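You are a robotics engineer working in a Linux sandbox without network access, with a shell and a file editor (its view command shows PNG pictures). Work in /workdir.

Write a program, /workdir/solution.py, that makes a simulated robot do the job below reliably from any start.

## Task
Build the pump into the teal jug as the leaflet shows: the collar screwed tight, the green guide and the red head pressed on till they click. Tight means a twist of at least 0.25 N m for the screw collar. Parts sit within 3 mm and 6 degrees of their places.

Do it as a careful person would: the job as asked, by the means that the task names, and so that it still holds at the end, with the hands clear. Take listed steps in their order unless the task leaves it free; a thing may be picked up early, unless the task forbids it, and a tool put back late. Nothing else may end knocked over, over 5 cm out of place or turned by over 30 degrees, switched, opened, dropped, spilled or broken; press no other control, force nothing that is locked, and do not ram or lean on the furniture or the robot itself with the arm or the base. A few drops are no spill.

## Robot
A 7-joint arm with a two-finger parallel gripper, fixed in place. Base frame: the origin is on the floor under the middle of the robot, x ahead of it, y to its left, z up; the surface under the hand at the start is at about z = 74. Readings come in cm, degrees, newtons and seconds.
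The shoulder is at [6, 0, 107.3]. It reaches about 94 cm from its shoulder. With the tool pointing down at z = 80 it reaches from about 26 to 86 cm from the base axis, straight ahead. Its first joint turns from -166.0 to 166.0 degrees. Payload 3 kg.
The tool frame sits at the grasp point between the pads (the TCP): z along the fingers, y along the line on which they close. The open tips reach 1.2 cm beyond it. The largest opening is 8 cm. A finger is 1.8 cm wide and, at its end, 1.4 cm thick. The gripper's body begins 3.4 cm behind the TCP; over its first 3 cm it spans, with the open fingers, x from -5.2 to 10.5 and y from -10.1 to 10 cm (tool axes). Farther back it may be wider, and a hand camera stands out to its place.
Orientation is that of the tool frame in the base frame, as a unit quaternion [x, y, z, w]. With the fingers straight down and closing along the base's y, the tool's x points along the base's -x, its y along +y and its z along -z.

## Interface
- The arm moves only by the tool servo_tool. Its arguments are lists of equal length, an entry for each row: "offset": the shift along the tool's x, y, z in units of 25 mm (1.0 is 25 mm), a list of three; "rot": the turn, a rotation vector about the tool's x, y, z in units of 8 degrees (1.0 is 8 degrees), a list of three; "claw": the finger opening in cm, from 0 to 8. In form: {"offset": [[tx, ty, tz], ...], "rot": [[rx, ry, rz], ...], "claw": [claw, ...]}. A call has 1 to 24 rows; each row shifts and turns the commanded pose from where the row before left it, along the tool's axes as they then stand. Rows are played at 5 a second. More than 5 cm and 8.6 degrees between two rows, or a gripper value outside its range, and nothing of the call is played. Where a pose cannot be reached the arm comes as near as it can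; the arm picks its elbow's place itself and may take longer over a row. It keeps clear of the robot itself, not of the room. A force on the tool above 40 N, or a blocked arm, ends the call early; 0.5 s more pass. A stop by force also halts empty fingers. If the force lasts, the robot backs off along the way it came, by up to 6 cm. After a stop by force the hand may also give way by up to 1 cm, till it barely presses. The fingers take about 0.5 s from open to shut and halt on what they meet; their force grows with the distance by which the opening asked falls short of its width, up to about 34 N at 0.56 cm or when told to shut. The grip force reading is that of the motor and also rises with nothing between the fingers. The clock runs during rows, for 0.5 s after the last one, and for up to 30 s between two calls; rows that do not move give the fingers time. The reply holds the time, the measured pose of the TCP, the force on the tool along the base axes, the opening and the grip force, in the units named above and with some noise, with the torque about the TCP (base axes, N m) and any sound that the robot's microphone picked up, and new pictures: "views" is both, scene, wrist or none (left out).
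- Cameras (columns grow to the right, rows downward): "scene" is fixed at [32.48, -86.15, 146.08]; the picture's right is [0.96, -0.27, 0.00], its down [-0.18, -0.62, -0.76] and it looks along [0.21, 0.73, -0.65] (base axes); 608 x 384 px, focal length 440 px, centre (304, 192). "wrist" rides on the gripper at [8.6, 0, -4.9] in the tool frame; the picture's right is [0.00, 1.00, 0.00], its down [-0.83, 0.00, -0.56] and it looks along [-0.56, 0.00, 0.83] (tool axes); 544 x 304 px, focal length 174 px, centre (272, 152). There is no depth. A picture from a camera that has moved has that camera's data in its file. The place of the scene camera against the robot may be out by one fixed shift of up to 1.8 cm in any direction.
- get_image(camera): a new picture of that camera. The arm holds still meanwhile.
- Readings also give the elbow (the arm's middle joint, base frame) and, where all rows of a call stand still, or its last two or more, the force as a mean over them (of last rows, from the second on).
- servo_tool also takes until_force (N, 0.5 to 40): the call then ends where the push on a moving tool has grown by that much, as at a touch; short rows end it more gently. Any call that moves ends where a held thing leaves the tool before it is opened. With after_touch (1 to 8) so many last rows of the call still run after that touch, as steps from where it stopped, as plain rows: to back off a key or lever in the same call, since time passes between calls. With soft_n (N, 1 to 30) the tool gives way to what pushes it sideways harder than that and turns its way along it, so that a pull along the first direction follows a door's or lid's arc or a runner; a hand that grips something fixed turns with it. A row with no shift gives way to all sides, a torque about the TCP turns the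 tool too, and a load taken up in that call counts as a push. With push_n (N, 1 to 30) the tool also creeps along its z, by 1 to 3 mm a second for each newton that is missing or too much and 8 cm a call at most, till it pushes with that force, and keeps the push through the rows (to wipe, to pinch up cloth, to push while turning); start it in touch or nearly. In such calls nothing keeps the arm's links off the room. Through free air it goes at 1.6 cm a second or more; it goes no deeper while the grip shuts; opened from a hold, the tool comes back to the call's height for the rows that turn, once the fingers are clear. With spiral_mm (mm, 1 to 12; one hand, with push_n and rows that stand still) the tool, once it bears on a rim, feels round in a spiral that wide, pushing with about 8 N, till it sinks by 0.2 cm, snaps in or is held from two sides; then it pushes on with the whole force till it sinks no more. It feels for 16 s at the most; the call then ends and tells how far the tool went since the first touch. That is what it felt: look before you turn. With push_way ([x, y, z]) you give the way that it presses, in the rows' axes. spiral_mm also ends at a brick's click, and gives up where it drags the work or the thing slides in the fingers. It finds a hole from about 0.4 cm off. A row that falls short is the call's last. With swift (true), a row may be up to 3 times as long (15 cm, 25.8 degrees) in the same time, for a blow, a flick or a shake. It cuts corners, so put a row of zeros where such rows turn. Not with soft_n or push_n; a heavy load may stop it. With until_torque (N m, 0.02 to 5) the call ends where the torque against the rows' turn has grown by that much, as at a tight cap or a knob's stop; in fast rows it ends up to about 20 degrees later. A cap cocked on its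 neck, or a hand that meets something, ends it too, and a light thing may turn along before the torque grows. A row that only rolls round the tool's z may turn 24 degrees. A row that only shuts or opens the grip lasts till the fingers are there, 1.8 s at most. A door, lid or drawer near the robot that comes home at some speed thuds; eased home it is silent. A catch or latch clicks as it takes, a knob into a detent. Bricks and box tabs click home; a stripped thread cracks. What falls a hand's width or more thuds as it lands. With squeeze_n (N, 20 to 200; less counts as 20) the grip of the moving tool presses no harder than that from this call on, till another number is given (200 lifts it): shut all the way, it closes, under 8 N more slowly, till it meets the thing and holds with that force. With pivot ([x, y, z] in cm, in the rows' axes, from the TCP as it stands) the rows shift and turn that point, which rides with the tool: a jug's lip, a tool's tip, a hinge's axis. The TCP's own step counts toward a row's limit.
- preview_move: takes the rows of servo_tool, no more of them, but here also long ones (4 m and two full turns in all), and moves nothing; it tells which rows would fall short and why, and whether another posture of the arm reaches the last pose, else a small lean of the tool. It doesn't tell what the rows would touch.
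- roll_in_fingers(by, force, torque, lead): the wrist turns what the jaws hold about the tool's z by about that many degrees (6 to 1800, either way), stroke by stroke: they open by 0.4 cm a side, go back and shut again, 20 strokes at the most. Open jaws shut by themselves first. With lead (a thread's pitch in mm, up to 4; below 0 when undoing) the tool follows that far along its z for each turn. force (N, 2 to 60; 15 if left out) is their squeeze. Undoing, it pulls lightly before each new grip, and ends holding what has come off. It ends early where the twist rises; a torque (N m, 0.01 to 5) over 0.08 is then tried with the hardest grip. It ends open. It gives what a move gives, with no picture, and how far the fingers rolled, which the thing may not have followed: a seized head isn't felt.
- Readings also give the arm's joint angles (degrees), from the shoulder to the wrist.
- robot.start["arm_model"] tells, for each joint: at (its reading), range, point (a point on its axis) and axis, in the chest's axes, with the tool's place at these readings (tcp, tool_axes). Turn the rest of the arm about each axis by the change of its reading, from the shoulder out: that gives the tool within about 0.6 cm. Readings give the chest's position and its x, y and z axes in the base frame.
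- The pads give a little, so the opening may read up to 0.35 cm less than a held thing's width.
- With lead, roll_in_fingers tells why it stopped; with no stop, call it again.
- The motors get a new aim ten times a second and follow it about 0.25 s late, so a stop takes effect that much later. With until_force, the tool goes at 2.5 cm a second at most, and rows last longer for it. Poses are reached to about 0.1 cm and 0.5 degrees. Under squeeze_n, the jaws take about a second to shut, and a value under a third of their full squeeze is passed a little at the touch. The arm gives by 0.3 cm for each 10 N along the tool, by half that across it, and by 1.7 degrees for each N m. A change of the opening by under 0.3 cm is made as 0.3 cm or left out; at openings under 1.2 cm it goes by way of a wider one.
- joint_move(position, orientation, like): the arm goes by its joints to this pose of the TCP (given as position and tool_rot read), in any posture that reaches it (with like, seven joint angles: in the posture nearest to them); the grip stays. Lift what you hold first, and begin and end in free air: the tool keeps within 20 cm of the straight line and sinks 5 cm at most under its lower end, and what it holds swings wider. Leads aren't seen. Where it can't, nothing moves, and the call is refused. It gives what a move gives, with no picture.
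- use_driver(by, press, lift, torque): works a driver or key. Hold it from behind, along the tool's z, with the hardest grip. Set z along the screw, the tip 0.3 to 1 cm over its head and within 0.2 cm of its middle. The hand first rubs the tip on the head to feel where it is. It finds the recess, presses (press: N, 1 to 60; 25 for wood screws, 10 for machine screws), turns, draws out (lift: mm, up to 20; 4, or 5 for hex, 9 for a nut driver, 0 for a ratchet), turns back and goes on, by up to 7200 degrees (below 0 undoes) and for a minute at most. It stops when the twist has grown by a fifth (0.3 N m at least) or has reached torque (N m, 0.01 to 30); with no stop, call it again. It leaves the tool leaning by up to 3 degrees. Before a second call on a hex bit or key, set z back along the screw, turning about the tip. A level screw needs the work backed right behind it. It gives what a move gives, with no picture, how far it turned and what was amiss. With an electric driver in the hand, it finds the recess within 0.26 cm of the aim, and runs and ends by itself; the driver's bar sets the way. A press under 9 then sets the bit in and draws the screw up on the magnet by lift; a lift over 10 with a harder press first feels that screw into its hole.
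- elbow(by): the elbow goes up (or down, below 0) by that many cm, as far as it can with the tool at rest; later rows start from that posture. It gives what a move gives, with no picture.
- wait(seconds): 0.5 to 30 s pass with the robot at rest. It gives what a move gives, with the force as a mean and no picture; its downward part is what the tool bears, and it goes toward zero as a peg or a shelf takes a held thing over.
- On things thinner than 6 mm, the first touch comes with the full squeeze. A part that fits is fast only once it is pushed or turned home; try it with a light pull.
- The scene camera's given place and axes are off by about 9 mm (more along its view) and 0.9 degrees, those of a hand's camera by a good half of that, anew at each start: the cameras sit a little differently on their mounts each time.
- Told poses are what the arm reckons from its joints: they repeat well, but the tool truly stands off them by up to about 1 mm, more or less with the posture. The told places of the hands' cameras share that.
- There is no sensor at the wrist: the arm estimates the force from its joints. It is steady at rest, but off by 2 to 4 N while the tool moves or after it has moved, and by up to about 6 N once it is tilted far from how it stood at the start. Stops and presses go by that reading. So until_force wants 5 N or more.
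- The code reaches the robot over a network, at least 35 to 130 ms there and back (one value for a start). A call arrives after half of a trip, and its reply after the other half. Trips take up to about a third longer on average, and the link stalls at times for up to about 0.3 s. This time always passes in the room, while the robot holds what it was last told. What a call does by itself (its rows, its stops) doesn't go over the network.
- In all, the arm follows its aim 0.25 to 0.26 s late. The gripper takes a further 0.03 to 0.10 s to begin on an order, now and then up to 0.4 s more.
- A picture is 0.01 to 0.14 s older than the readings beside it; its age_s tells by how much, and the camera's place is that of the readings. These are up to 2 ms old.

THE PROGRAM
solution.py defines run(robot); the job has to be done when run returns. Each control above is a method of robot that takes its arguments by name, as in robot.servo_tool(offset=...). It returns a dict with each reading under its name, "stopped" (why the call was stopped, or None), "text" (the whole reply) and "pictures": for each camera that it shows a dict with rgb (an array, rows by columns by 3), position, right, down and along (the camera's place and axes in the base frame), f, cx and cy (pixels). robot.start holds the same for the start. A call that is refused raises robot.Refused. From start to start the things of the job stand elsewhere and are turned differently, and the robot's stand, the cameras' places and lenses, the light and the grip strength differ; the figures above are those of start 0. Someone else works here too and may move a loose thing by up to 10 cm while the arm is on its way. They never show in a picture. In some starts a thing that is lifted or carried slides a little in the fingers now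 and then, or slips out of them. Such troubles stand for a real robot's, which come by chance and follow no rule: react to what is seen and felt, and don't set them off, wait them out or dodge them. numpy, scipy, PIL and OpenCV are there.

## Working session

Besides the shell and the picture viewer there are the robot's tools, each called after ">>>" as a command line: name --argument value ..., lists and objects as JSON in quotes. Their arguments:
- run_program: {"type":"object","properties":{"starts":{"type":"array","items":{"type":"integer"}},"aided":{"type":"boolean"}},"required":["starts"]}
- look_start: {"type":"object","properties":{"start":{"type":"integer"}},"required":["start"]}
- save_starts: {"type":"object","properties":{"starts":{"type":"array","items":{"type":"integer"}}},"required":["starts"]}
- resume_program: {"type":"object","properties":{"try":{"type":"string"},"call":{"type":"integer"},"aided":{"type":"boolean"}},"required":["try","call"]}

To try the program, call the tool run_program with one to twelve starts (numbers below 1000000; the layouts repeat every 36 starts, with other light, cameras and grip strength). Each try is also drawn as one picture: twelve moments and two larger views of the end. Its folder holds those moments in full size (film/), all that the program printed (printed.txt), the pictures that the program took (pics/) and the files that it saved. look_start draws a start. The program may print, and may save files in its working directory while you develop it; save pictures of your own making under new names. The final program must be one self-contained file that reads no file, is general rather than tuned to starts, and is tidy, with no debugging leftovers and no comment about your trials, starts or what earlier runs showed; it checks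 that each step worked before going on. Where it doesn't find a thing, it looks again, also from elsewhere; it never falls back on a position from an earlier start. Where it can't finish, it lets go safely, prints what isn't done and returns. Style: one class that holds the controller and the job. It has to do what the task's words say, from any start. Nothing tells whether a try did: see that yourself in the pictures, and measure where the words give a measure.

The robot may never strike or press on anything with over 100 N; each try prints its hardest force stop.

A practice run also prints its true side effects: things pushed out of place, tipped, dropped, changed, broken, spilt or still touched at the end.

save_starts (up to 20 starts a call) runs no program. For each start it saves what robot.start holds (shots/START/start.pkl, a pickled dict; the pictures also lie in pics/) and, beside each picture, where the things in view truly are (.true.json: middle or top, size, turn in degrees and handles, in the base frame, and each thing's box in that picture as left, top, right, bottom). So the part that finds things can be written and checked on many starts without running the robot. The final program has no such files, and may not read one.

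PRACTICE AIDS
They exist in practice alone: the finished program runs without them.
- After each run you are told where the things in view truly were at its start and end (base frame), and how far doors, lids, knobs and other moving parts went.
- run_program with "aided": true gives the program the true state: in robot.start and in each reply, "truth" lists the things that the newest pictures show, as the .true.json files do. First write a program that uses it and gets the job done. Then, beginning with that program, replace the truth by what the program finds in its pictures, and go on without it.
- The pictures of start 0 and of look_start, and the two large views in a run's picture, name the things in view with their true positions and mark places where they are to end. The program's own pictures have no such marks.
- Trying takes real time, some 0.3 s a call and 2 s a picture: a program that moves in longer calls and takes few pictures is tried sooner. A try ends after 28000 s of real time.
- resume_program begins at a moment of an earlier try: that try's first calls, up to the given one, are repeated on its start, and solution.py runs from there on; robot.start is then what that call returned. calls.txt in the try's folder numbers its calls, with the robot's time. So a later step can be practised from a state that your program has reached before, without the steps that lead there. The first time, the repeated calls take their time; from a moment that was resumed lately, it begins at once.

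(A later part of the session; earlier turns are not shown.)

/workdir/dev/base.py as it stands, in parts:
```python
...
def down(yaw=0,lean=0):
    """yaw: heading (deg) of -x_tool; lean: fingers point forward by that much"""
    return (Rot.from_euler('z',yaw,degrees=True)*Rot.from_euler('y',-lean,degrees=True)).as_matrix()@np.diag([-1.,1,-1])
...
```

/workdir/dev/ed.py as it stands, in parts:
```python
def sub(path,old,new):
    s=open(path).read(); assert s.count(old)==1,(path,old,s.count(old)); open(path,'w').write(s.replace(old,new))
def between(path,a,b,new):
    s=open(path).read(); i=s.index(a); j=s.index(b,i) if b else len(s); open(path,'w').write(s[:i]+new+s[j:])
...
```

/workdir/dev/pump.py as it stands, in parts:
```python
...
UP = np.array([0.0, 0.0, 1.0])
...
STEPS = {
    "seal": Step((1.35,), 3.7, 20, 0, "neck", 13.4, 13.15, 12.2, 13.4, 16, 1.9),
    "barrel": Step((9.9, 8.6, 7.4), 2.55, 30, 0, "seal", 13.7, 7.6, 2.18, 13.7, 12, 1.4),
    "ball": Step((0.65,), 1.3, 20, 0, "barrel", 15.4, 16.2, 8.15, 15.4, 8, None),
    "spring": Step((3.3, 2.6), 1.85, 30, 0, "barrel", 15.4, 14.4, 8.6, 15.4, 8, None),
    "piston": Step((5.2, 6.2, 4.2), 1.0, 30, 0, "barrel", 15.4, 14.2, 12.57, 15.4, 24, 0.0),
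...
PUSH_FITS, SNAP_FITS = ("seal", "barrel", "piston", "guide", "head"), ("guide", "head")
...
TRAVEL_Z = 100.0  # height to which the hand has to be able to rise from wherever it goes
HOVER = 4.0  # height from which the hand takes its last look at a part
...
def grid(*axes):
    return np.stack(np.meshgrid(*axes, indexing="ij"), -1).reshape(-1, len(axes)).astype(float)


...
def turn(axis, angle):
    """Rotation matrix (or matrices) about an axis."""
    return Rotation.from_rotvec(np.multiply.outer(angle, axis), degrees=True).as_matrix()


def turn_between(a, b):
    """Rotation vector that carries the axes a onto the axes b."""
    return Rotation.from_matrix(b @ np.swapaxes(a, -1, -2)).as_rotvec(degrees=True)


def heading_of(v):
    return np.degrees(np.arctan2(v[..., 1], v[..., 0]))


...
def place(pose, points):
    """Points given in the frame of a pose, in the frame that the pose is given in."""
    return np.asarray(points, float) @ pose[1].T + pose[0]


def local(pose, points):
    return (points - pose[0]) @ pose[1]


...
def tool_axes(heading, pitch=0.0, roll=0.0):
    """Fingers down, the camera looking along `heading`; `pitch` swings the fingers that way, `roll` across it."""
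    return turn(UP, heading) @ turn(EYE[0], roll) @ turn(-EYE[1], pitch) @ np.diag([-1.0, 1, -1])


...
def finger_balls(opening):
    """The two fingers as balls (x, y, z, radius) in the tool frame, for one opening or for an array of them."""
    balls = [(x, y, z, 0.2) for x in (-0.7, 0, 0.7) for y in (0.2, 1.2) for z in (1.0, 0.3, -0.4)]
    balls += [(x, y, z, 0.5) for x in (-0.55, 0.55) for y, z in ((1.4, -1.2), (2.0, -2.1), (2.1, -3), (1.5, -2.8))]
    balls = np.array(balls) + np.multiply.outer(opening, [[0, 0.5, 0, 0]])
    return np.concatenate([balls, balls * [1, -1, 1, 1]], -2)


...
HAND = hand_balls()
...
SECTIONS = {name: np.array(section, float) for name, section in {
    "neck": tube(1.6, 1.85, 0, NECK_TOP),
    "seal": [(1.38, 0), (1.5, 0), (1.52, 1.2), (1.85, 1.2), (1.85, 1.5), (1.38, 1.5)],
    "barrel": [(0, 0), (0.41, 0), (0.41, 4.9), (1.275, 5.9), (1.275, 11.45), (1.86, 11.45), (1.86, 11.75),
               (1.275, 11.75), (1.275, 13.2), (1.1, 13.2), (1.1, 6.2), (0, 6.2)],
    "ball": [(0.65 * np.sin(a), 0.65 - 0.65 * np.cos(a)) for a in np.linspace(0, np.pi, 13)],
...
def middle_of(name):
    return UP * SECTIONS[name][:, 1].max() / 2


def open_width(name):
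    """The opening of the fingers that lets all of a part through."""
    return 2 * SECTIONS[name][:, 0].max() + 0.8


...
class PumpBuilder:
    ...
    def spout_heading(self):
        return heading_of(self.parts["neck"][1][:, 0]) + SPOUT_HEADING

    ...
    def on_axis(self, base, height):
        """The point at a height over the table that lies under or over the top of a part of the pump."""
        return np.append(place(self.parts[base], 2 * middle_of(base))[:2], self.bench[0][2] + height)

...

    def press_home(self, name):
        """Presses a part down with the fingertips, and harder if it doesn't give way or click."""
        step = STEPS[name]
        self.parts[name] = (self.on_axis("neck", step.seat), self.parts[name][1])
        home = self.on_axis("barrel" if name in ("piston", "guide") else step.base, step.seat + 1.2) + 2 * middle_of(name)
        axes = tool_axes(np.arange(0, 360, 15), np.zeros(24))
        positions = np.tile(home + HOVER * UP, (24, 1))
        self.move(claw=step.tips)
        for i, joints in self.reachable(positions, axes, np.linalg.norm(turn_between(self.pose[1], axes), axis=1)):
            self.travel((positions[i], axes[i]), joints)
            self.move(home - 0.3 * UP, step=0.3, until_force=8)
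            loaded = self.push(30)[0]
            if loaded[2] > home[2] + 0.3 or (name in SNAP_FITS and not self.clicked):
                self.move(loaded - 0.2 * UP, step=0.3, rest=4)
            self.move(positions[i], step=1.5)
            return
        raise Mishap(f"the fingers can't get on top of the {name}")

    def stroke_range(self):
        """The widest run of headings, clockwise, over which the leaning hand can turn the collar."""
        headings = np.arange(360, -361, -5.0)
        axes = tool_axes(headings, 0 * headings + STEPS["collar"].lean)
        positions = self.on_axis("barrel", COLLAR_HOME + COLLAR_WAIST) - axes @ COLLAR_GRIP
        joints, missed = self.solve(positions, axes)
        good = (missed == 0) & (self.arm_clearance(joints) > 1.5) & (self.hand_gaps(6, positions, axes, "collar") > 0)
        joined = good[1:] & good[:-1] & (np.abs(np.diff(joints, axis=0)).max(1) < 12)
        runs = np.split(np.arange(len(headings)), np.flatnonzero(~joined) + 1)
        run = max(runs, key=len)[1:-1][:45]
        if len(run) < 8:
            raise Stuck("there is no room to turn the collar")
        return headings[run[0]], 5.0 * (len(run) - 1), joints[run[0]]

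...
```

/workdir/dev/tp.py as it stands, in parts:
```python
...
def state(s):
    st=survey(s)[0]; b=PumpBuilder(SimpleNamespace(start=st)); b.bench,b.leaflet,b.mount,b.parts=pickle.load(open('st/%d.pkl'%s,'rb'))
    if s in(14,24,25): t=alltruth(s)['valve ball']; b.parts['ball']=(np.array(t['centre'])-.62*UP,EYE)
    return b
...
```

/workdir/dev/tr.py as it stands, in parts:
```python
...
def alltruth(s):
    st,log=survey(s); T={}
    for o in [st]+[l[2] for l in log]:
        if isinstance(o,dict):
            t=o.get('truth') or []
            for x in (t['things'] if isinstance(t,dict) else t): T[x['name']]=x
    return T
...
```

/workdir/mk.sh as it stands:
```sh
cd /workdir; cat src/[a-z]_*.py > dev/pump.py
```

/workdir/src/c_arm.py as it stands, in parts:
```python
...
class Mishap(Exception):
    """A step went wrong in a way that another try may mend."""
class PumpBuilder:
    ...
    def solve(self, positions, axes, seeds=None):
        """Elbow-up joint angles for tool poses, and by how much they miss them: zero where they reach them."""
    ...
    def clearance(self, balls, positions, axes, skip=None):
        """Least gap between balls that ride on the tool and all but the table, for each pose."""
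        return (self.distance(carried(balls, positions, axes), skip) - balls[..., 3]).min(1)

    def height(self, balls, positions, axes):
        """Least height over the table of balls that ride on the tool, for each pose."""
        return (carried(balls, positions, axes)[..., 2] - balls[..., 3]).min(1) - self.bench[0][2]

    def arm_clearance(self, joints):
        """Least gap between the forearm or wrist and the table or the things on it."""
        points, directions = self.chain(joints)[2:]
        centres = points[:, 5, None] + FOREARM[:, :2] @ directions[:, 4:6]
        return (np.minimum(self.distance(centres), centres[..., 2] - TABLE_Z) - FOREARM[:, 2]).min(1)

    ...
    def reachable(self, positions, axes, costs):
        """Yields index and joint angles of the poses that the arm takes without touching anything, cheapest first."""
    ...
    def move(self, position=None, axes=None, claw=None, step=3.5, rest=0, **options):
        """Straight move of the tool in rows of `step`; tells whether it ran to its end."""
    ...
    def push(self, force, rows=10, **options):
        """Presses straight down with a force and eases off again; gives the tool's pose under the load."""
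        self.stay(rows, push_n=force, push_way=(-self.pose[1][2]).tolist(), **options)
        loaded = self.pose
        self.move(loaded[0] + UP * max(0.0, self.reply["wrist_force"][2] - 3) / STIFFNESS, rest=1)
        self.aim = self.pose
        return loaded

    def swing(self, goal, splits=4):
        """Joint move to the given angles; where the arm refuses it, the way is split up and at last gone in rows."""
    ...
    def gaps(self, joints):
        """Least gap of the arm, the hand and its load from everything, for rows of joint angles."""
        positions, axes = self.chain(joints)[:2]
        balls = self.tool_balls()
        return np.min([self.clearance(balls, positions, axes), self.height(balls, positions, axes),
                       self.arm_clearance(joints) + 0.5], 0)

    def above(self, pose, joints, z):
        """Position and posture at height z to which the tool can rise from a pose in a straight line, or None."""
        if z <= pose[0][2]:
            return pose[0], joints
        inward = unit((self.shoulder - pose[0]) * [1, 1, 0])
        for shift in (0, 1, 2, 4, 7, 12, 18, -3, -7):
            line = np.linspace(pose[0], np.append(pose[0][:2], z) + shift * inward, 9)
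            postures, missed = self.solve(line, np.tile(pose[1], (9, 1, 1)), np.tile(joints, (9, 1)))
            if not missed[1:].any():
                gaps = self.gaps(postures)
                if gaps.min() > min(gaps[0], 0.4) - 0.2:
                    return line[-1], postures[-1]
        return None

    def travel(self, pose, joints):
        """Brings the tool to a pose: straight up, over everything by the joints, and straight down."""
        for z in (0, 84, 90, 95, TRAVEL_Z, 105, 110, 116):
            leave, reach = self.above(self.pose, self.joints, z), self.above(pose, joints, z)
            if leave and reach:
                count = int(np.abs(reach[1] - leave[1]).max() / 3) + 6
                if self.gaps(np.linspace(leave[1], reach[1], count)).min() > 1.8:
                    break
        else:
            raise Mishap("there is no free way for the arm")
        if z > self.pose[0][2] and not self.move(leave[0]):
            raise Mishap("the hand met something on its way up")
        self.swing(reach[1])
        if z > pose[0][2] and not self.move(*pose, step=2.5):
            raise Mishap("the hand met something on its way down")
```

```bash
cd /workdir; sed -n 251,460p src/f_job.py; cat dev/dbg.py dev/drop.py dev/t.sh dev/ed.py dev/tp.py dev/rp.py dev/lay.py
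```

```text
        axes = tool_axes(headings, 0 * headings + STEPS["collar"].lean)
        positions = self.on_axis("barrel", COLLAR_HOME + COLLAR_WAIST) - axes @ COLLAR_GRIP
        joints, missed = self.solve(positions, axes)
        good = (missed == 0) & (self.arm_clearance(joints) > 1.5) & (self.hand_gaps(6, positions, axes, "collar") > 0)
        joined = good[1:] & good[:-1] & (np.abs(np.diff(joints, axis=0)).max(1) < 12)
        runs = np.split(np.arange(len(headings)), np.flatnonzero(~joined) + 1)
        run = max(runs, key=len)[1:-1][:45]
        if len(run) < 8:
            raise Stuck("there is no room to turn the collar")
        return headings[run[0]], 5.0 * (len(run) - 1), joints[run[0]]

    def orbit(self, angle, rate, **options):
        """Turns the hand about the collar's axis, clockwise for an angle below zero; tells whether it got there."""
        count = int(abs(angle) / rate) + 1
        return self.play(np.zeros((count, 3)), np.tile(self.pose[1][2] * angle / count, (count, 1)),
                         pivot=COLLAR_GRIP.tolist(), **options)

    def twist(self):
        """The mean torque about the vertical over a few readings."""
        readings = []
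        for _ in range(5):
            self.read(self.robot.wait(seconds=0.5))
            readings.append(self.reply["moment"][2])
        return np.mean(readings)

    def stroke(self, span):
        """Turns the gripped collar and lets go; gives its height and, if it may have come to a stop, its twist."""
        stopped = False
        while span > 15 and not stopped:
            angle = min(span - 10, 70)
            stopped = not self.orbit(-angle, 7, push_n=7, push_way=(-self.pose[1][2]).tolist(), until_torque=0.5)
            span -= angle
        height = place(self.pose, COLLAR_GRIP)[2] - self.bench[0][2] - COLLAR_WAIST
        if not stopped and height > COLLAR_HOME + 0.3:
            self.move(claw=6, rest=3)
            return height, 0.0
        self.orbit(-5, 1.5)
        loaded = self.twist()
        self.move(claw=6, rest=3)
        return max(height, COLLAR_HOME), loaded - self.twist()

    def screw_collar(self):
        """Turns the collar down stroke by stroke, till it bears more than the twist that counts as tight."""
        start, span, joints = self.stroke_range()
        axes = tool_axes(start, STEPS["collar"].lean)
        height, tight = self.parts["collar"][0][2] - self.bench[0][2], False
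        self.move(claw=6)
        self.travel((self.on_axis("barrel", height + COLLAR_WAIST + HOVER) - axes @ COLLAR_GRIP, axes), joints)
        for _ in range(int(2000 / span) + 4):
            self.move(self.on_axis("barrel", height + COLLAR_WAIST) - axes @ COLLAR_GRIP, axes, step=1, rest=1)
            self.move(claw=0, squeeze_n=32, rest=4)
            if abs(self.opening - STEPS["collar"].width + 0.1) > 0.3:
                break
            height, twist = self.stroke(span)
            self.parts["collar"] = (self.on_axis("barrel", height), EYE)
            tight = twist > 1.4 * TIGHT and height < COLLAR_HOME + 0.55
            if tight:
                break
            self.aim = self.pose
            self.move(self.on_axis("barrel", height + COLLAR_WAIST + 0.1) - self.pose[1] @ COLLAR_GRIP)
            if twist > 1.4 * TIGHT:  # it has jammed on its way down, so it is turned back
                self.move(claw=0, rest=4)
            self.orbit((start - self.heading() + 20) % 360 - 20, 8)
            self.move(claw=6)
        self.move(claw=6, rest=3)
        self.move(self.pose[0] + HOVER * UP)
        if not tight:
            raise Mishap("the collar isn't tight")

    def aim_spout(self):
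        """Turns the head on its stem if the spout points off its heading; tells whether it was right as it stood."""
        pose = self.parts["head"]
        error = wrap(self.spout_heading() - heading_of(pose[1][:, 0]))
        if abs(error) < 2.5:
            return True
        axes = tool_axes(heading_of(pose[1][:, 0]) + np.array([0, 180]), np.zeros(2))
        positions = np.tile(place(pose, (STEPS["head"].stations[0] + 0.6) * UP), (2, 1))
        self.move(claw=open_width("head"))
        for i, joints in self.reachable(positions, axes, np.zeros(2)):
            self.travel((positions[i] + HOVER * UP, axes[i]), joints)
            self.move(positions[i], step=0.5, until_force=10)
            self.move(claw=0, squeeze_n=20, rest=4)
            self.move(axes=turn(UP, error) @ axes[i], rest=1, until_torque=0.3)
            self.move(claw=open_width("head"), rest=3)
            self.move(positions[i] + HOVER * UP, step=1.5)
            break
        return False

    # ---------------------------------------------------------------- checking

    def follow(self, name, pictures, freedom):
        """Improves the pose of a part of the pump where some pictures show it clearly."""
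        pose, share = self.track(name, [self.parts[name]], pictures, freedom)
        if share > 0.4:
            self.parts[name] = pose

    def from_above(self, height, radii):
        """A picture from straight over the barrel, and the pixels of circles round its axis, a degree apart."""
        for picture in self.view(self.on_axis("barrel", STEPS["ball"].mouth), 13, self.heading(), 0):
            spokes = turn(UP, np.arange(360.0)) @ self.bench[1][:, 0]
            return picture, project(picture, self.on_axis("barrel", height) + np.multiply.outer(radii, spokes))
        raise Mishap("the camera can't get over the pump")

    def measure_jug(self):
        """Finds by its four corners how far the jug has turned in its cradle."""
        picture, circles = self.from_above(9, np.arange(4, 7, 0.1))
        corners = sample(picture.maps["jug"], circles) @ np.exp(4j * np.radians(np.arange(360)))
        self.parts["neck"] = (self.bench[0], turn(UP, np.angle(-corners.sum(), deg=True) / 4) @ self.bench[1])

    def bore_shades(self):
        """The brightness down the barrel, ring by ring, against that of its rim; None if the floor can't be seen."""
        picture, circles = self.from_above(9, np.append(np.arange(0.1, 1.25, 0.1), 1.5))
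        shades = np.log(sample(picture.rgb.mean(2) + 4, circles).mean(1))
        aside = np.linalg.norm((picture.camera[0] - self.on_axis("barrel", 0))[:2])
        return shades[:-1] - shades[-1] if aside < 1.2 else None

    def inspect(self, name):
        """Looks at the top of the pump; gives the height of a part over its seat, or None if it isn't there."""
        step = STEPS[name]
        home = self.on_axis("barrel" if name == "guide" else step.base, COLLAR_HOME if name == "collar" else step.seat)
        self.parts[name] = (home, turn(UP, self.spout_heading()))
        if name in ("ball", "spring"):
            shades = self.bore_shades()
            there = shades is None or self.bore is None or np.abs(shades - self.bore).max() > 0.3
            self.bore = shades if there else self.bore
        else:
            self.pump_pictures = self.close_ups(home + 1.8 * middle_of(name), 14, 40)
            if not self.pump_pictures:
                raise Mishap("the camera can't get at the pump")
            shifts = np.vstack([np.outer([0, 0.35, 0.7, 1.1, 1.6], UP), grid([-0.15, 0.15], [-0.15, 0.15], [0])])
            starts = [(home + shift, self.parts[name][1]) for shift in shifts]
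            self.parts[name], share = self.track(name, starts, self.pump_pictures, [0.2, 0.2, 0.2, 2, 2, 4])
            there = share > 0.35
            for other in {"barrel", "piston"} & set(self.seated[:-1]):
                self.follow(other, self.pump_pictures, [0.15, 0.15, 0.02, 1.5, 1.5, 0.01])
        if there:
            return self.spot_of(name)[2] - home[2] - middle_of(name)[2]
        self.seated.remove(name)
        del self.parts[name]
        return None

    # ---------------------------------------------------------------- the job

    def install(self, name):
        """One step of the leaflet; after a mishap, a further call goes on from how things then stand."""
        if self.held:
            self.set_down()
        again = name in self.seated and self.inspect(name) is not None
        if not again:
            self.fetch(name)
            self.insert(name)
        if name == "collar":
            self.screw_collar()
            self.measure_jug()
        elif name in PUSH_FITS or (again and STEPS[name].tips is not None):
            self.press_home(name)
        excess = self.inspect(name)
        if excess is None:
            raise Mishap(f"the {name} isn't in the pump")
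        if excess > 0.25 or (name in SNAP_FITS and not self.clicked and not again):
            raise Mishap(f"the {name} isn't home")
        if name == "barrel":
            self.bore = self.bore_shades()
        if name == "head" and not self.aim_spout():
            raise Mishap("the spout pointed off its heading")

    def persist(self, action, *arguments):
        """Repeats an action till it ends without a mishap."""
        for _ in range(7):
            try:
                return action(*arguments)
            except Mishap as mishap:
                print(f"{mishap}; trying again")
        raise Stuck("the tries are used up")

    def withdraw(self):
        """Puts down whatever is still held, and lifts the hand clear."""
        try:
            if self.held:
                self.persist(self.set_down)
        except Stuck:
            self.move(np.append(self.pose[0][:2], TABLE_Z), step=0.5, until_force=8)
            self.let_go()
        self.move(self.pose[0] + 2 * HOVER * UP, step=1.5, until_force=15)

    def build(self):
        """The whole job."""
        to_do = list(STEPS)
        try:
            self.persist(self.survey)
            self.persist(self.clear_the_way)
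            while to_do:
                self.persist(self.install, to_do[0])
                to_do.pop(0)
            print("the pump is built")
        except Stuck as trouble:
            print(f"{trouble}; not done: {', '.join(to_do)}")
        self.withdraw()


def run(robot):
    PumpBuilder(robot).build()
"""dev wrapper: logs calls and prints diagnostics to trace.txt"""
import sys,time,pickle,traceback,io
from pump import *
import pump
from rec import Rec
np.set_printoptions(precision=2,suppress=True,linewidth=220)
NAMES=dict(seal='neck seal',piston='pump piston',guide='stem guide',ring='dose ring',head='pump head',collar='screw collar',barrel='pump barrel',spring='pump spring',ball='valve ball',neck='teal quart jug')
class Dbg(PumpBuilder):
    def log(s,*a): s.out.write('%4d '%s.robot.n+' '.join(('%.2f'%x if isinstance(x,(float,np.floating)) else str(x)) for x in a)+'\n'); s.out.flush()
    def truth(s,name):
        for n,k,o in reversed(s.robot.log):
            if n=='get_image':
                for t in o.get('truth') or []:
                    if t['name']==NAMES[name]: return t
                return None
    def terr(s,name,pose):
        t=s.truth(name)
        if not t: return ''
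        c=place(pose,middle_of(name)+([2.05,0,0] if name=='head' else [0,0,0]))
        if name=='neck': c=place(pose,[0,0,7])
        return 'err %s tilt %.1f/%s'%(c-t['centre'],tilt_of(pose[1]),t['tilt'])+(' yaw %.1f'%wrap(heading_of(pose[1][:,0])-t['yaw']-(90 if name=='neck' else 0)) if name in('head','neck') else '')
    def read(s,reply):
        super().read(reply)
        if hasattr(s,'out'):
            extra=[l for l in reply['text'].split('\n') if not any(l.startswith(k) for k in('t:','position','tool_rot','wrist_force','moment','opening','grip_force','joint ang','elbow','chest','truth','joints allow','mean force','stops so far'))]
            if extra: s.log('   |',' | '.join(extra)[:200],'z %.2f'%(s.pose[0][2]-74),'F',np.array(reply['wrist_force']))
    def find(s,name,pictures,around=None):
        r=super().find(name,pictures,around); b=s.last_find
        s.log('find',name,len(pictures),r,'%.2f=%.2f+%.2f'%(b[0],b[2],b[3]),(local(s.bench,s.spot_of(name)),s.terr(name,s.parts[name])) if r else ''); return r
    def track(s,name,starts,pictures,freedom,basis=EYE):
        r=super().track(name,starts,pictures,freedom,basis); who=sys._getframe(1).f_code.co_name
        if who=='refine': who=sys._getframe(2).f_code.co_name
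        if who!='match':
            d=place(r[0],middle_of(name))-place(starts[0],middle_of(name))
            s.log('  fit',who,name,len(pictures),'share',r[1],'d',d@basis,turn_between(starts[0][1],r[0][1])@basis,s.terr(name,r[0]))
        return r
    def snap(s,camera='wrist'):
        p=super().snap(camera); p.n=s.robot.n; return p
    def state(s): return {k:v for k,v in s.__dict__.items() if k not in('robot','out','states','reply','pump_pictures','last_find')}
def wrap_method(name,show=lambda s,r,*a:r):
    f=getattr(PumpBuilder,name)
    def g(s,*a,**k):
        t=time.process_time(); s.states.append((s.robot.n,name,pickle.dumps(s.state())))
        r=f(s,*a,**k); s.log(name,*[x for x in a if isinstance(x,(str,int,float))],'->',show(s,r,*a),'(%.1fs)'%(time.process_time()-t)); return r
    setattr(Dbg,name,g)
gs=lambda s,r,*a: r and 'op %.1f st %.1f h %.0f tilt %.0f j %s'%(r.opening,r.station,heading_of(r.pose[1][:,1])-90,180-tilt_of(r.pose[1]),r.joints.round())
for n in 'install insert set_down screw_collar inspect press_home twist bore_shades aim_spout shift clear_the_way'.split(): wrap_method(n)
wrap_method('measure_jug',lambda s,r,*a:s.terr('neck',s.parts['neck']))
wrap_method('pick',lambda s,r,*a:(r,s.opening))
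wrap_method('direct_grasp',gs); wrap_method('any_grasp',lambda s,r,*a:(gs(s,r),s.last_any))
wrap_method('locate_bench'); wrap_method('locate_leaflet'); wrap_method('stroke_range')
wrap_method('calibrate',lambda s,r,*a:'%s z %.2f %s'%(s.mount,s.bench[0][2],s.terr('neck',s.bench)))
wrap_method('push',lambda s,r,*a:'%s'%(r[0]-s.bench[0]))
wrap_method('let_go',lambda s,r,*a:'%s'%(s.parts[list(s.parts)[-1]][0]-s.bench[0]))
wrap_method('stroke'); wrap_method('orbit',lambda s,r,*a:'%s %s M %s'%(r,place(s.pose,COLLAR_GRIP)-s.bench[0],s.reply['moment']))
def make(robot):
    r=Rec(robot); b=Dbg(r); b.out=open('trace.txt','w'); b.states=[]; return r,b
def finish(r,b):
    pickle.dump(b.states,open('states.pkl','wb')); r.save(); print('calls',r.n)
def run(robot):
    r,b=make(robot)
    try: b.build()
    except Exception: print(traceback.format_exc()[-700:])
    finish(r,b)
"""practice only: lets each part fall once, to try the recovery"""
from dbg import *
class Drop(Dbg):
    def install(s,name):
        if name not in s.dropped:
            s.dropped.add(name)
            if s.pick(name,s.direct_grasp) or s.pick(name,s.any_grasp):
                rng=s.rng
                for _ in range(40):
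                    at=place(s.bench,[rng.uniform(-18,-8),rng.uniform(-22,22),rng.uniform(9,17)]); ax=tool_axes(heading_of(at-s.shoulder)+rng.uniform(-60,120),rng.uniform(-50,30))
                    j,m=s.solve(at[None],ax[None])
                    if m[0]==0 and s.gaps(j)[0]>2.5 and s.distance(s.ground(at)+UP)>3 and strain(j)[0]<1: break
                s.travel((at,ax),j[0]); s.log('TESTDROP',name,local(s.bench,at))
                s.move(claw=open_width(name),rest=4); s.move(claw=0,rest=4); s.check_load()
        return super().install(name)
    def seating(s,name,grip):
        r=super().seating(name,grip)
        return (turn(UP,8)@r[0],r[1]) if r and name=='head' else r
    def state(s): return {k:v for k,v in super().state().items() if k!='rng'}
def run(robot):
    r=Rec(robot); b=Drop(r); b.out=open('trace.txt','w'); b.states=[]; b.dropped=set(); b.rng=np.random.default_rng(int(abs(robot.start['position'][0]*1000+robot.start['position'][1]*77)))
    try: b.build()
    except Exception: print(traceback.format_exc()[-700:])
    finish(r,b)
# t.sh RUN from to [grep -v pattern]
f=$(ls -d /workdir/runs/$1* | head -1)/trace.txt
awk -v a=${2:-0} -v b=${3:-99999} '$1>=a && $1<=b' $f | grep -v "${4:-has_moved\|locate\|follow\|fit pick\|-> None (\|calibrate}" | sed 's/the force on the tool changed.*got/FORCE/; s/; the commanded pose is now the measured one//; s/ ([0-9.]*s)$//; s/np.float64//g; s/array//g; s/  */ /g; s/\(\.[0-9][0-9]\)[0-9]*/\1/g' | cut -c1-175
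def sub(path,old,new):
    s=open(path).read(); assert s.count(old)==1,(path,old,s.count(old)); open(path,'w').write(s.replace(old,new))
def between(path,a,b,new):
    s=open(path).read(); i=s.index(a); j=s.index(b,i) if b else len(s); open(path,'w').write(s[:i]+new+s[j:])
A,B,C,D,E,F=['/workdir/src/'+n+'.py' for n in 'a_head b_parts c_arm d_see e_plan f_job'.split()]
from tv import *
import copy
def state(s):
    st=survey(s)[0]; b=PumpBuilder(SimpleNamespace(start=st)); b.bench,b.leaflet,b.mount,b.parts=pickle.load(open('st/%d.pkl'%s,'rb'))
    if s in(14,24,25): t=alltruth(s)['valve ball']; b.parts['ball']=(np.array(t['centre'])-.62*UP,EYE)
    return b
if __name__=='__main__':
  for s in (range(*map(int,sys.argv[1:])) if ',' not in sys.argv[1] else eval(sys.argv[1])):
    b=state(s); out=[]; t0=time.time(); start=dict(b.parts)
    for n in STEPS:
        g=b.direct_grasp(n)
        if not g:
            now=b.parts; b.parts=dict(start); t1=time.time(); g=b.any_grasp(n); b.parts=now
            out.append('%s %s room %.2f %s'%(n,'ok' if g else 'NONE',b.last_any[1],b.last_any[0].round(1))+' %.0fs'%(time.time()-t1))
        b.parts[n]=(b.bench[0]+UP*(COLLAR_HOME if n=='collar' else STEPS[n].seat),EYE); b.seated.append(n)
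    print(s,'\n   '.join(out),flush=True)
"""offline access to a run"""
import glob
from dbg import *
from vis import *
class Run:
    def __init__(s,tag):
        s.d=sorted(glob.glob('/workdir/runs/%s'%tag) or glob.glob('/workdir/runs/%s*'%tag))[-1]; s.start,s.log=pickle.load(open(s.d+'/log.pkl','rb')); s.states=pickle.load(open(s.d+'/states.pkl','rb'))
        s.off=s.start.get('offset',0)
    def reply(s,n): return next((o for _,k,o in s.log[:n-s.off][::-1] if isinstance(o,dict) and 'position' in o),s.start)
    def at(s,n,name=None):
        """builder in the last saved state at or before call n"""
        b=PumpBuilder(SimpleNamespace(start=s.start)); m,nm,st=[x for x in s.states if x[0]<=n and name in(None,x[1])][-1]; b.__dict__.update(pickle.loads(st)); b.read(s.reply(n)); b.aim=b.pose; return b
    def pic(s,b,n):
        keep=b.reply; b.read(s.reply(n)); p=b.picture(s.log[n-1-s.off][2]['pictures']['wrist']); p.n=n; b.read(keep); return p
    def shots(s,lo=0,hi=1e9): return [i+1+s.off for i,(n,k,o) in enumerate(s.log) if n=='get_image' and k['camera']=='wrist' and lo<=i+1+s.off<=hi]
    def truth(s,n,name): return next((t for t in s.log[n-1-s.off][2].get('truth') or [] if t['name']==NAMES[name]),None)
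    def calls(s,lo,hi):
        for i in range(lo,hi+1):
            n,k,o=s.log[i-1-s.off]
            if isinstance(o,dict) and 'position' in o: print(i,n,len(k.get('claw',[])),{a:v for a,v in k.items() if a in('until_force','push_n','spiral_mm','squeeze_n')},np.array(o['position']),'F',np.array(o.get('mean force',o['wrist_force'])),'op',o['opening'],o.get('heard') or '',(o['stopped'] or '')[:40])
            else: print(i,n,'' if isinstance(o,dict) else o)
from tp import *
ims=[]
for s in map(int,sys.argv[1:]):
    b=state(s); G=place(b.bench,grid(np.arange(28,-22,-.2),np.arange(44,-22,-.2),[.9])); im=np.full((len(G),3),255,np.uint8)
    im[b.fixture_distance(G-.6*UP)<0]=(225,205,170); im[b.fixture_distance(G)<0]=(170,130,70); im[b.fixture_distance(G+5*UP)<0]=(60,130,130)
    r=np.linalg.norm((G-b.shoulder)[:,:2],axis=1); im[np.abs(r-72)<.12]=(200,0,200)
    col=dict(seal=(255,120,0),piston=(0,0,255),guide=(0,180,0),ring=(200,200,0),head=(220,0,0),collar=(0,0,0),barrel=(150,150,150),spring=(0,200,255),ball=(255,0,255))
    for n,c in col.items():
        for z in (-.3,.6): im[part_distance(n,local(b.parts[n],G+z*UP))<0]=c
    im=im.reshape(250,330,3).copy(); cv2.putText(im,'%d h%.0f'%(s,heading_of(b.bench[1][:,0])-heading_of(b.bench[0]-b.shoulder)),(3,240),0,.6,(0,0,0),1); ims.append(np.pad(im,((1,1),(1,1),(0,0))))
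sheet(ims,'m.png',cols=5)
```

```bash
cd /workdir/dev; export OMP_NUM_THREADS=1; cat tv.py vis.py rec.py; python lay.py 12 17 25 4 8 10 22 24 14 11; ls; ls /workdir/runs | tail -30 | tr '\n' ' '
```

```text
from ts3 import *
from vis import *
def restore(s):
    b,sc,P=replay(s); b.bench,b.leaflet,b.mount,b.parts=pickle.load(open('st/%d.pkl'%s,'rb')); b.remount(P,b.mount); return b,P
if __name__=='__main__':
  ims=[]
  for a in sys.argv[1:]:
    s,n=a.split(':'); b,P=restore(int(s)); tr=n.endswith('T'); n=n.rstrip('T')
    pose=tpose(n,alltruth(int(s))[NAMES[n]]) if tr else b.parts[n]; at=place(pose,middle_of(n))
    ims.append(label(overlay(bestview(b,P,at),[] if tr else [(n,pose)],at,dict(barrel=120,head=100).get(n,50),260),a+str(local(b.bench,at).round()[:2])))
  sheet(ims,'m.png',cols=6)
from pump import *
from u import sheet
def overlay(p,things,at,size=60,out=300,gamma=.75):
    c=project(p,at); x0,y0=(c-size/2).round().astype(int); k=out/size
    im=cv2.warpAffine((255*(p.rgb/255)**gamma).astype('uint8'),np.array([[k,0,-x0*k],[0,k,-y0*k]]),(out,out),flags=cv2.INTER_CUBIC)
    for n,pose in things:
        for u,v in (project(p,place(pose,outline(n,local(pose,p.camera[0]))[0]))-[x0,y0])*k: cv2.circle(im,(int(round(u)),int(round(v))),1,(255,0,255),-1)
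    return im
def bestview(b,P,at,n='seal',k=0):
    w=[sample(b.open_ground(p,'seal'),project(p,at+part_points('seal'))).mean()/np.linalg.norm(at-p.camera[0]) for p in P]
    return P[np.argsort(w)[::-1][k]]
def label(im,t): cv2.putText(im,t,(3,14),0,.5,(0,255,0),1); return im
import pickle, time, numpy as np
class Rec:
    """records calls and replies"""
    def __init__(s,robot): s._r=robot; s.start=robot.start; s.Refused=robot.Refused; s.log=[]; s.t0=time.time(); s.n=0
    def __getattr__(s,name):
        f=getattr(s._r,name)
        def call(**kw):
            s.n+=1
            try: o=f(**kw)
            except s.Refused as e: s.log.append((name,kw,e.args[0] if e.args else '')); print('  REFUSED',name,e); raise
            s.log.append((name,kw,o)); return o
        return call
    def save(s): pickle.dump((dict(s.start),s.log),open('log.pkl','wb')); print('real %.0f s'%(time.time()-s.t0))
__pycache__
a.txt
armv.py
b.txt
base.py
bench.py
bench0.pkl
col.py
d2.py
dbg.py
dg.py
drop.py
ed.py
ev.py
exp.py
fx.py
fx2.py
g1.py
geo.py
hd.py
kin.py
lay.py
m.png
m1.png
m2.png
old.py
pump.py
q1.py
q10.py
q2.py
q3.py
q4.py
q5.py
q6.py
q7.py
q8.py
q9.py
rec.py
rp.py
sh.py
shapes.py
shp.py
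st
t.sh
t1.py
tab.py
tab2.py
tf.py
tp.py
tr.py
ts1.py
ts2.py
ts3.py
tv.py
u.py
vis.py
027_start10 028_start10 029_start10 030_start10 031_start9 032_start15 032_start16 032_start9 033_start0 033_start1 033_start10 033_start13 033_start15 033_start18 033_start2 033_start22 033_start31 033_start4 033_start6 033_start8 034_start16 034_start19 034_start21 034_start26 034_start28 034_start3 034_start33 034_start5 034_start7 034_start9 
```

View /workdir/start0/pics/000_scene.png

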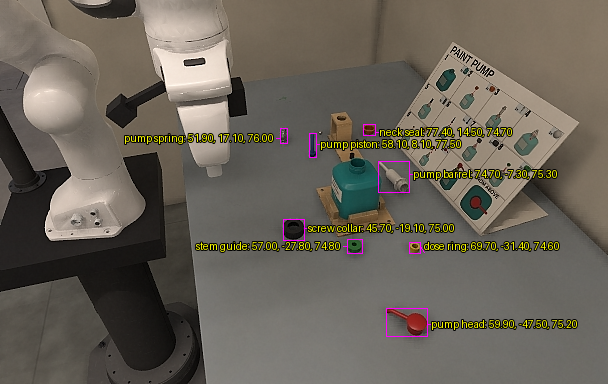

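View /workdir/dev/m.png

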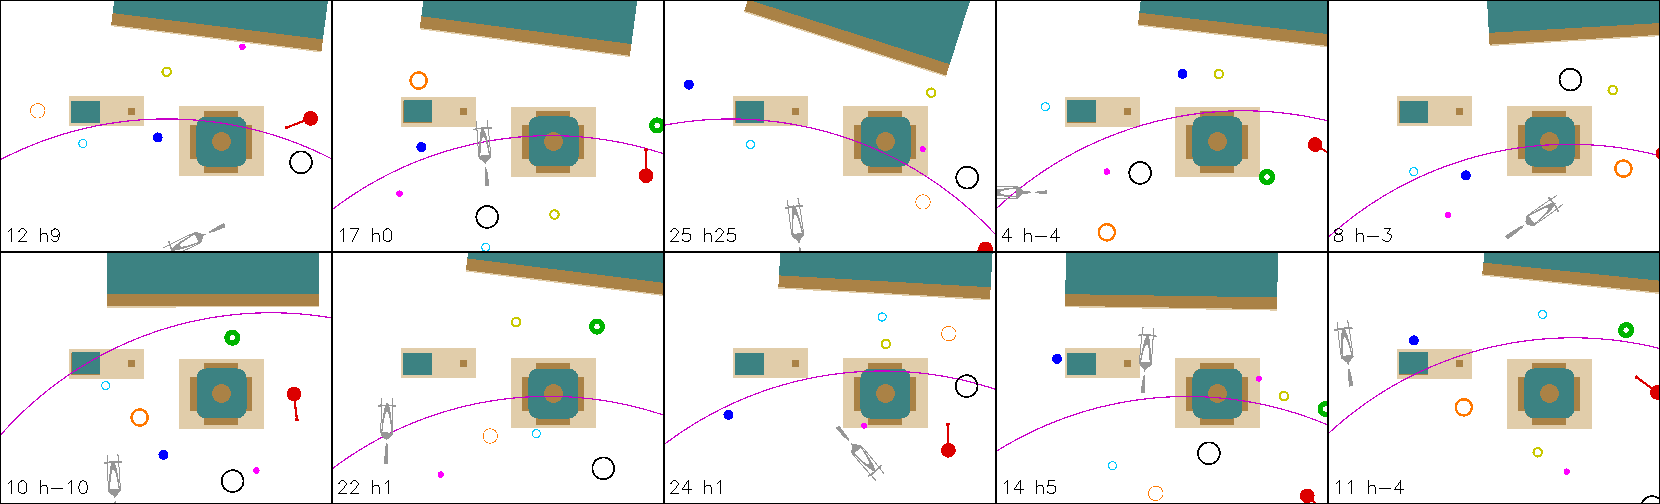

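```bash
cd /workdir/dev; export OMP_NUM_THREADS=1; cp -r ../src ../src_034
cat > /tmp/e1.py <<'EOF'
from ed import *
sub(B,'''    """The opening of the fingers that lets all of a part through."""
    return 2 * SECTIONS[name][:, 0].max() + 0.8''','''    """The opening of the fingers that lets all of a part through, even if it leans a little."""
    radius, length = SECTIONS[name].max(0)
    return 2 * radius + max(0.8, length / 4)''')
sub(C,"for shift in (0, 1, 2, 4, 7, 12, 18, -3, -7):","for shift in (0, 1, 2, 4, 7, 12, 18, -3, -7, -12, -18):")
between(C,"    def travel(self, pose, joints):",None,'''    def is_free(self, route):
        """Whether the arm keeps clear of everything as it goes by its joints through some postures."""
        legs = [np.linspace(a, b, int(np.abs(b - a).max() / 3) + 6) for a, b in zip(route, route[1:])]
        return self.gaps(np.vstack(legs)).min() > 1.8

    def travel(self, pose, joints):
        """Brings the tool to a pose: straight up, over everything by the joints, and straight down."""
        leave = reach = None
        for z, arch in [(0, 0), *grid([84, 90, 95, TRAVEL_Z, 105, 110, 116], [0]), *grid([0], [10, 20, 35])]:
            if not arch:
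                leave, reach = self.above(self.pose, self.joints, z) or leave, self.above(pose, joints, z) or reach
            crest = [(leave[1] + reach[1]) / 2 - arch * np.eye(7)[1]] if arch else []
            if self.is_free([leave[1], *crest, reach[1]]):
                break
        else:
            raise Mishap("there is no free way for the arm")
        if leave[0][2] > self.pose[0][2] and not self.move(leave[0]):
            raise Mishap("the hand met something on its way up")
        for posture in (*crest, reach[1]):
            self.swing(posture)
        if reach[0][2] > pose[0][2] and not self.move(*pose, step=2.5):
            raise Mishap("the hand met something on its way down")
''')
between(F,"    def press_home(self, name):","    def stroke_range",'''    def press_home(self, name):
        """Presses a part down with the fingertips, and harder if it doesn't give way or click."""
        step = STEPS[name]
        home = self.on_axis("barrel" if name in ("piston", "guide") else step.base, step.seat + 1.2)
        start = home + max(0, self.parts[name][0][2] + 1.2 - home[2]) * UP + 2 * middle_of(name) + 2 * UP
        home += 2 * middle_of(name)
        axes = tool_axes(np.arange(0, 360, 15), np.zeros(24))
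        costs = np.linalg.norm(turn_between(self.pose[1], axes), axis=1)
        for i, joints in self.reachable(np.tile(start, (24, 1)), axes, costs):
            self.travel((start, axes[i]), joints)
            self.move(start, axes[i], claw=step.tips, rest=4)
            self.move(home - 0.3 * UP, step=0.3, until_force=8)
            loaded = self.push(30)[0]
            if loaded[2] > home[2] + 0.3 or (name in SNAP_FITS and not self.clicked):
                self.move(loaded - 0.2 * UP, step=0.3, rest=4)
            self.parts[name] = (self.on_axis("neck", step.seat), self.parts[name][1])
            self.move(home + HOVER * UP, step=1.5)
            return
        raise Mishap(f"the fingers can't get on top of the {name}")

''')
sub(F,'''            starts = [(home + shift, self.parts[name][1]) for shift in shifts]
''','''            starts = [(home + shift, self.parts[name][1]) for shift in shifts]
            if name == "head":
                starts += [(home, turn(UP, self.spout_heading() + change)) for change in np.arange(-27, 28, 6)]
''')
sub(F,"there = share > 0.35","there = share > 0.52")
EOF
python /tmp/e1.py; sh ../mk.sh; for r in ../runs/033_* ../runs/034_*; do echo $(basename $r) $(grep -A0 "let_go" $r/trace.txt | sed -n 1,40p | awk '{print $(NF-1)}' | tr '\n' ' '); done; grep -h "fit inspect" ../runs/03[34]_*/trace.txt | awk '{print $4,$7}' | sort -k1,1 -k2n | awk '{a[$1]=a[$1]" "$2} END{for(k in a) print k,a[k]}' | cut -c1-150
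```

```text
033_start0 13.02] -- 0.68] -- ] -- 15.24] -- ] -- 13.03] -- 13.12] -- ] -- 16.39] -- 19.08]
033_start1 12.92] -- 5.38] -- 15.24] -- 12.76] -- 13.53] -- 13.13] -- 15.07] -- 16.35] -- 19.07]
033_start10 13.03] -- ] -- 14.62] -- 12.86] -- 13.03] -- 13.17] -- ] -- 14.81] -- 16.37] -- 19.03]
033_start13 13.01] -- 0.93] -- 4.61] -- 14.67] -- 12.43] -- 13.24] -- 13.14] -- 14.79] -- 16.38] -- 19.03]
033_start15 13.05] -- 7.12] -- 15.22] -- 12.36] -- 13.49] -- 13.24] -- ] -- 16.39] -- 19.08]
033_start18 ] -- 0.75] -- 5.25] -- ] -- 11.82] -- 13.66] -- 13.12] -- 0.19]
033_start2 13.03] -- 0.92] -- 4.91] -- 15.11] -- 12.72] -- 13.41] -- 13.15] -- 14.76] -- 16.33] -- 19.02]
033_start22 0.08] -- 13.12] -- ] -- 14.98] -- 12.67] -- 13.47] -- 13.34] -- 14.79] -- 0.11] -- ] -- 19.09]
033_start31 13.15] -- 0.65] -- 7.06] -- 15.26] -- 12.78] -- 13.18] -- 13.29] -- 14.77] -- 16.36] -- 19.09]
033_start4 13.09] -- 5.24] -- 14.56] -- 12.72] -- 13.62] -- 13.11] -- 14.78]
033_start6 13.14] -- 0.68] -- 7.06] -- 0.11]
033_start8 0.24] -- 13.16] -- 7.25] -- 15.06] -- 12.66] -- 13.41] -- 13.14]
034_start16 0.07] -- 2.75] -- 13.17] -- 7.35] -- 15.23] -- -0.14] -- ] -- 13.35] -- 13.25]
034_start19 13.05] -- 6.99] -- 15.23] -- ] -- 13.25] -- 13.12] -- 14.81] -- 16.38] -- 19.03]
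034_start21 0.05] -- 13.04] -- 7.15] -- 14.72] -- 13.58] -- ] -- 13.11] -- 14.75] -- ] -- 19.03]
034_start26 3.33] -- 12.88] -- 0.47]
034_start28 0.03] -- ] -- 12.98] -- 5.19] -- 15.11] -- 12.88] -- 12.86] -- 2.47] -- 13.19] -- 1.87] -- ] -- ]
034_start3 -0.01] -- 12.94] -- 7.12] -- 15.22] -- 12.73] -- 13.03] -- 2.41] -- 13.21] -- 1.77] -- 14.81] -- 16.69] -- 19.04]
034_start33 2.45] -- 13.14] -- 6.98] -- ] -- 12.55] -- 12.74] -- 2.49] -- 13.19] -- 1.73] -- 14.76] -- 16.39] -- 1.26] -- 19.05]
034_start5 0.12] -- 0.06] -- 13.02] -- 0.75] -- 7.01]
034_start7 2.77] -- 0.09] -- 13.12] -- 5.03] -- 15.06] -- 13.47] -- ] -- 13.09] -- 14.77] -- 16.67] -- 0.02] -- 19.05]
034_start9 2.39] -- 12.98] -- 0.88] -- 5.31] -- 14.48] -- 13.23] -- 13.11] -- 13.14] -- 14.77] -- 16.35] -- 3.88] -- 18.96]
barrel  0.42 0.75 0.78 0.79 0.80 0.81 0.82 0.83 0.83 0.84 0.85 0.86 0.86 0.86 0.86 0.88 0.88 0.89 0.89 0.90 0.91
guide  0.74 0.74 0.78 0.79 0.80 0.80 0.82 0.83 0.83 0.84 0.85 0.86 0.87 0.89 0.89 0.89
piston  0.81 0.82 0.83 0.83 0.84 0.84 0.85 0.85 0.85 0.85 0.86 0.86 0.88 0.88 0.88 0.88 0.88 0.88 0.89 0.89 0.89 0.89 0.89 0.89 0.90 0.90 0.90 0.91 0.
ring  0.79 0.84 0.85 0.86 0.86 0.86 0.88 0.88 0.89 0.90 0.90 0.90 0.91 0.91 0.92
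seal  0.71 0.71 0.73 0.74 0.77 0.78 0.80 0.80 0.81 0.81 0.82 0.82 0.82 0.83 0.83 0.84 0.84 0.86 0.86 0.86 0.86 0.88
head  0.75 0.77 0.79 0.80 0.80 0.82 0.83 0.84 0.84 0.85 0.85 0.85 0.86 0.87 0.87 0.87 0.87 0.87 0.88 0.88 0.88 0.89 0.90 0.91
collar  0.69 0.70 0.76 0.77 0.78 0.78 0.79 0.79 0.80 0.80 0.81 0.83 0.83 0.84 0.85 0.85 0.88 0.90 0.91Traceback (most recent call last):
  File "/tmp/e1.py", line 1, in <module>
    from ed import *
ModuleNotFoundError: No module named 'ed'
```

```bash
cd /workdir/dev; export OMP_NUM_THREADS=1; python tp.py 12,17,25,
```

```text
12 ball NONE room -2.68 [ 0.2  0.  35.3  9.6  0.6  0.2  0.9 -2.1  0.5] 3s
17 seal NONE room -1.28 [ 0.   0.  25.8 15.7  1.2  0.5  0.9 -0.8  1.5] 3s
   barrel ok room 0.43 [  0.1  15.8 -12.7   0.1  11.5   0.1   0.6   0.    0.7] 5s
25 ball ok room -0.11 [  0.8   0.  -46.7  -0.7   0.6  -0.4   0.8   1.6   1. ] 4s
   ring NONE room -1.22 [  0.6   0.  -27.2 -14.3   0.8   0.1   0.9   0.    1.5] 3s
```

```bash
cd /workdir/dev; export OMP_NUM_THREADS=1 PYTHONPATH=/workdir/dev; python /tmp/e1.py; sh ../mk.sh
cat > q11.py <<'EOF'
from tp import *
s=int(sys.argv[1]); name=sys.argv[2]; b=state(s); pose=b.parts[name]; c=place(pose,STEPS[name].stations[0]*UP)
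print('part',local(b.bench,c),'from shoulder',c-b.shoulder,'leaflet',local(b.leaflet,c),'bearing',heading_of(c-b.shoulder),'bench',heading_of(b.bench[1][:,0]))
t=alltruth(s); print({k:(v['centre'],v.get('size'),v.get('yaw')) for k,v in t.items() if 'leaf' in k or NAMES[name]==k})
h,p,r=grid(np.arange(-180,180,10),np.arange(-65,66,5),np.arange(-40,41,5)).T
axes=tool_axes(h,p,r); w=STEPS[name].width
pos=c-axes[:,:,2]*0.7
f=finger_balls(w+.6); lo=b.height(f,pos,axes); pos=pos+np.maximum(0,.08-lo)[:,None]*UP
gf=b.clearance(f,pos,axes,name); gh=b.clearance(HAND,pos,axes,name); hh=b.height(HAND,pos,axes)
ok=(gf>-1)&(gh>-2)&(hh>-1)
j=np.zeros((len(h),7)); m=np.full(len(h),9.); ga=np.full(len(h),-9.)
j[ok],m[ok]=b.solve(pos[ok],axes[ok]); ga[ok]=b.arm_clearance(j[ok])
sc=np.min([gf,gh,hh,ga,1-5*m],0)-np.maximum(0,.08-lo)
for i in np.argsort(-sc)[:14]: print(h[i],p[i],r[i],'fing %.2f hand %.2f hh %.2f arm %.2f miss %.2f lift %.2f'%(gf[i],gh[i],hh[i],ga[i],m[i],max(0,.08-lo[i])),j[i].round())
print(b.model['range'].T)
EOF
python q11.py 12 ball; python q11.py 17 seal; python q11.py 25 ring;  python q11.py 25 ball
```

```text
Traceback (most recent call last):
  File "/workdir/dev/q11.py", line 1, in <module>
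    from tp import *
  File "/workdir/dev/tp.py", line 1, in <module>
    from tv import *
  File "/workdir/dev/tv.py", line 1, in <module>
    from ts3 import *
  File "/workdir/dev/ts3.py", line 1, in <module>
    from ts1 import *
  File "/workdir/dev/ts1.py", line 2, in <module>
    from pump import *
  File "/workdir/dev/pump.py", line 11, in <module>
    import cv2
ModuleNotFoundError: No module named 'cv2'
Traceback (most recent call last):
  File "/workdir/dev/q11.py", line 1, in <module>
    from tp import *
  File "/workdir/dev/tp.py", line 1, in <module>
    from tv import *
  File "/workdir/dev/tv.py", line 1, in <module>
    from ts3 import *
  File "/workdir/dev/ts3.py", line 1, in <module>
    from ts1 import *
  File "/workdir/dev/ts1.py", line 2, in <module>
    from pump import *
  File "/workdir/dev/pump.py", line 11, in <module>
    import cv2
ModuleNotFoundError: No module named 'cv2'
Traceback (most recent call last):
  File "/workdir/dev/q11.py", line 1, in <module>
    from tp import *
  File "/workdir/dev/tp.py", line 1, in <module>
    from tv import *
  File "/workdir/dev/tv.py", line 1, in <module>
    from ts3 import *
  File "/workdir/dev/ts3.py", line 1, in <module>
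    from ts1 import *
  File "/workdir/dev/ts1.py", line 2, in <module>
    from pump import *
  File "/workdir/dev/pump.py", line 11, in <module>
    import cv2
ModuleNotFoundError: No module named 'cv2'
Traceback (most recent call last):
  File "/workdir/dev/q11.py", line 1, in <module>
    from tp import *
  File "/workdir/dev/tp.py", line 1, in <module>
    from tv import *
  File "/workdir/dev/tv.py", line 1, in <module>
    from ts3 import *
  File "/workdir/dev/ts3.py", line 1, in <module>
    from ts1 import *
  File "/workdir/dev/ts1.py", line 2, in <module>
    from pump import *
  File "/workdir/dev/pump.py", line 11, in <module>
    import cv2
ModuleNotFoundError: No module named 'cv2'
```

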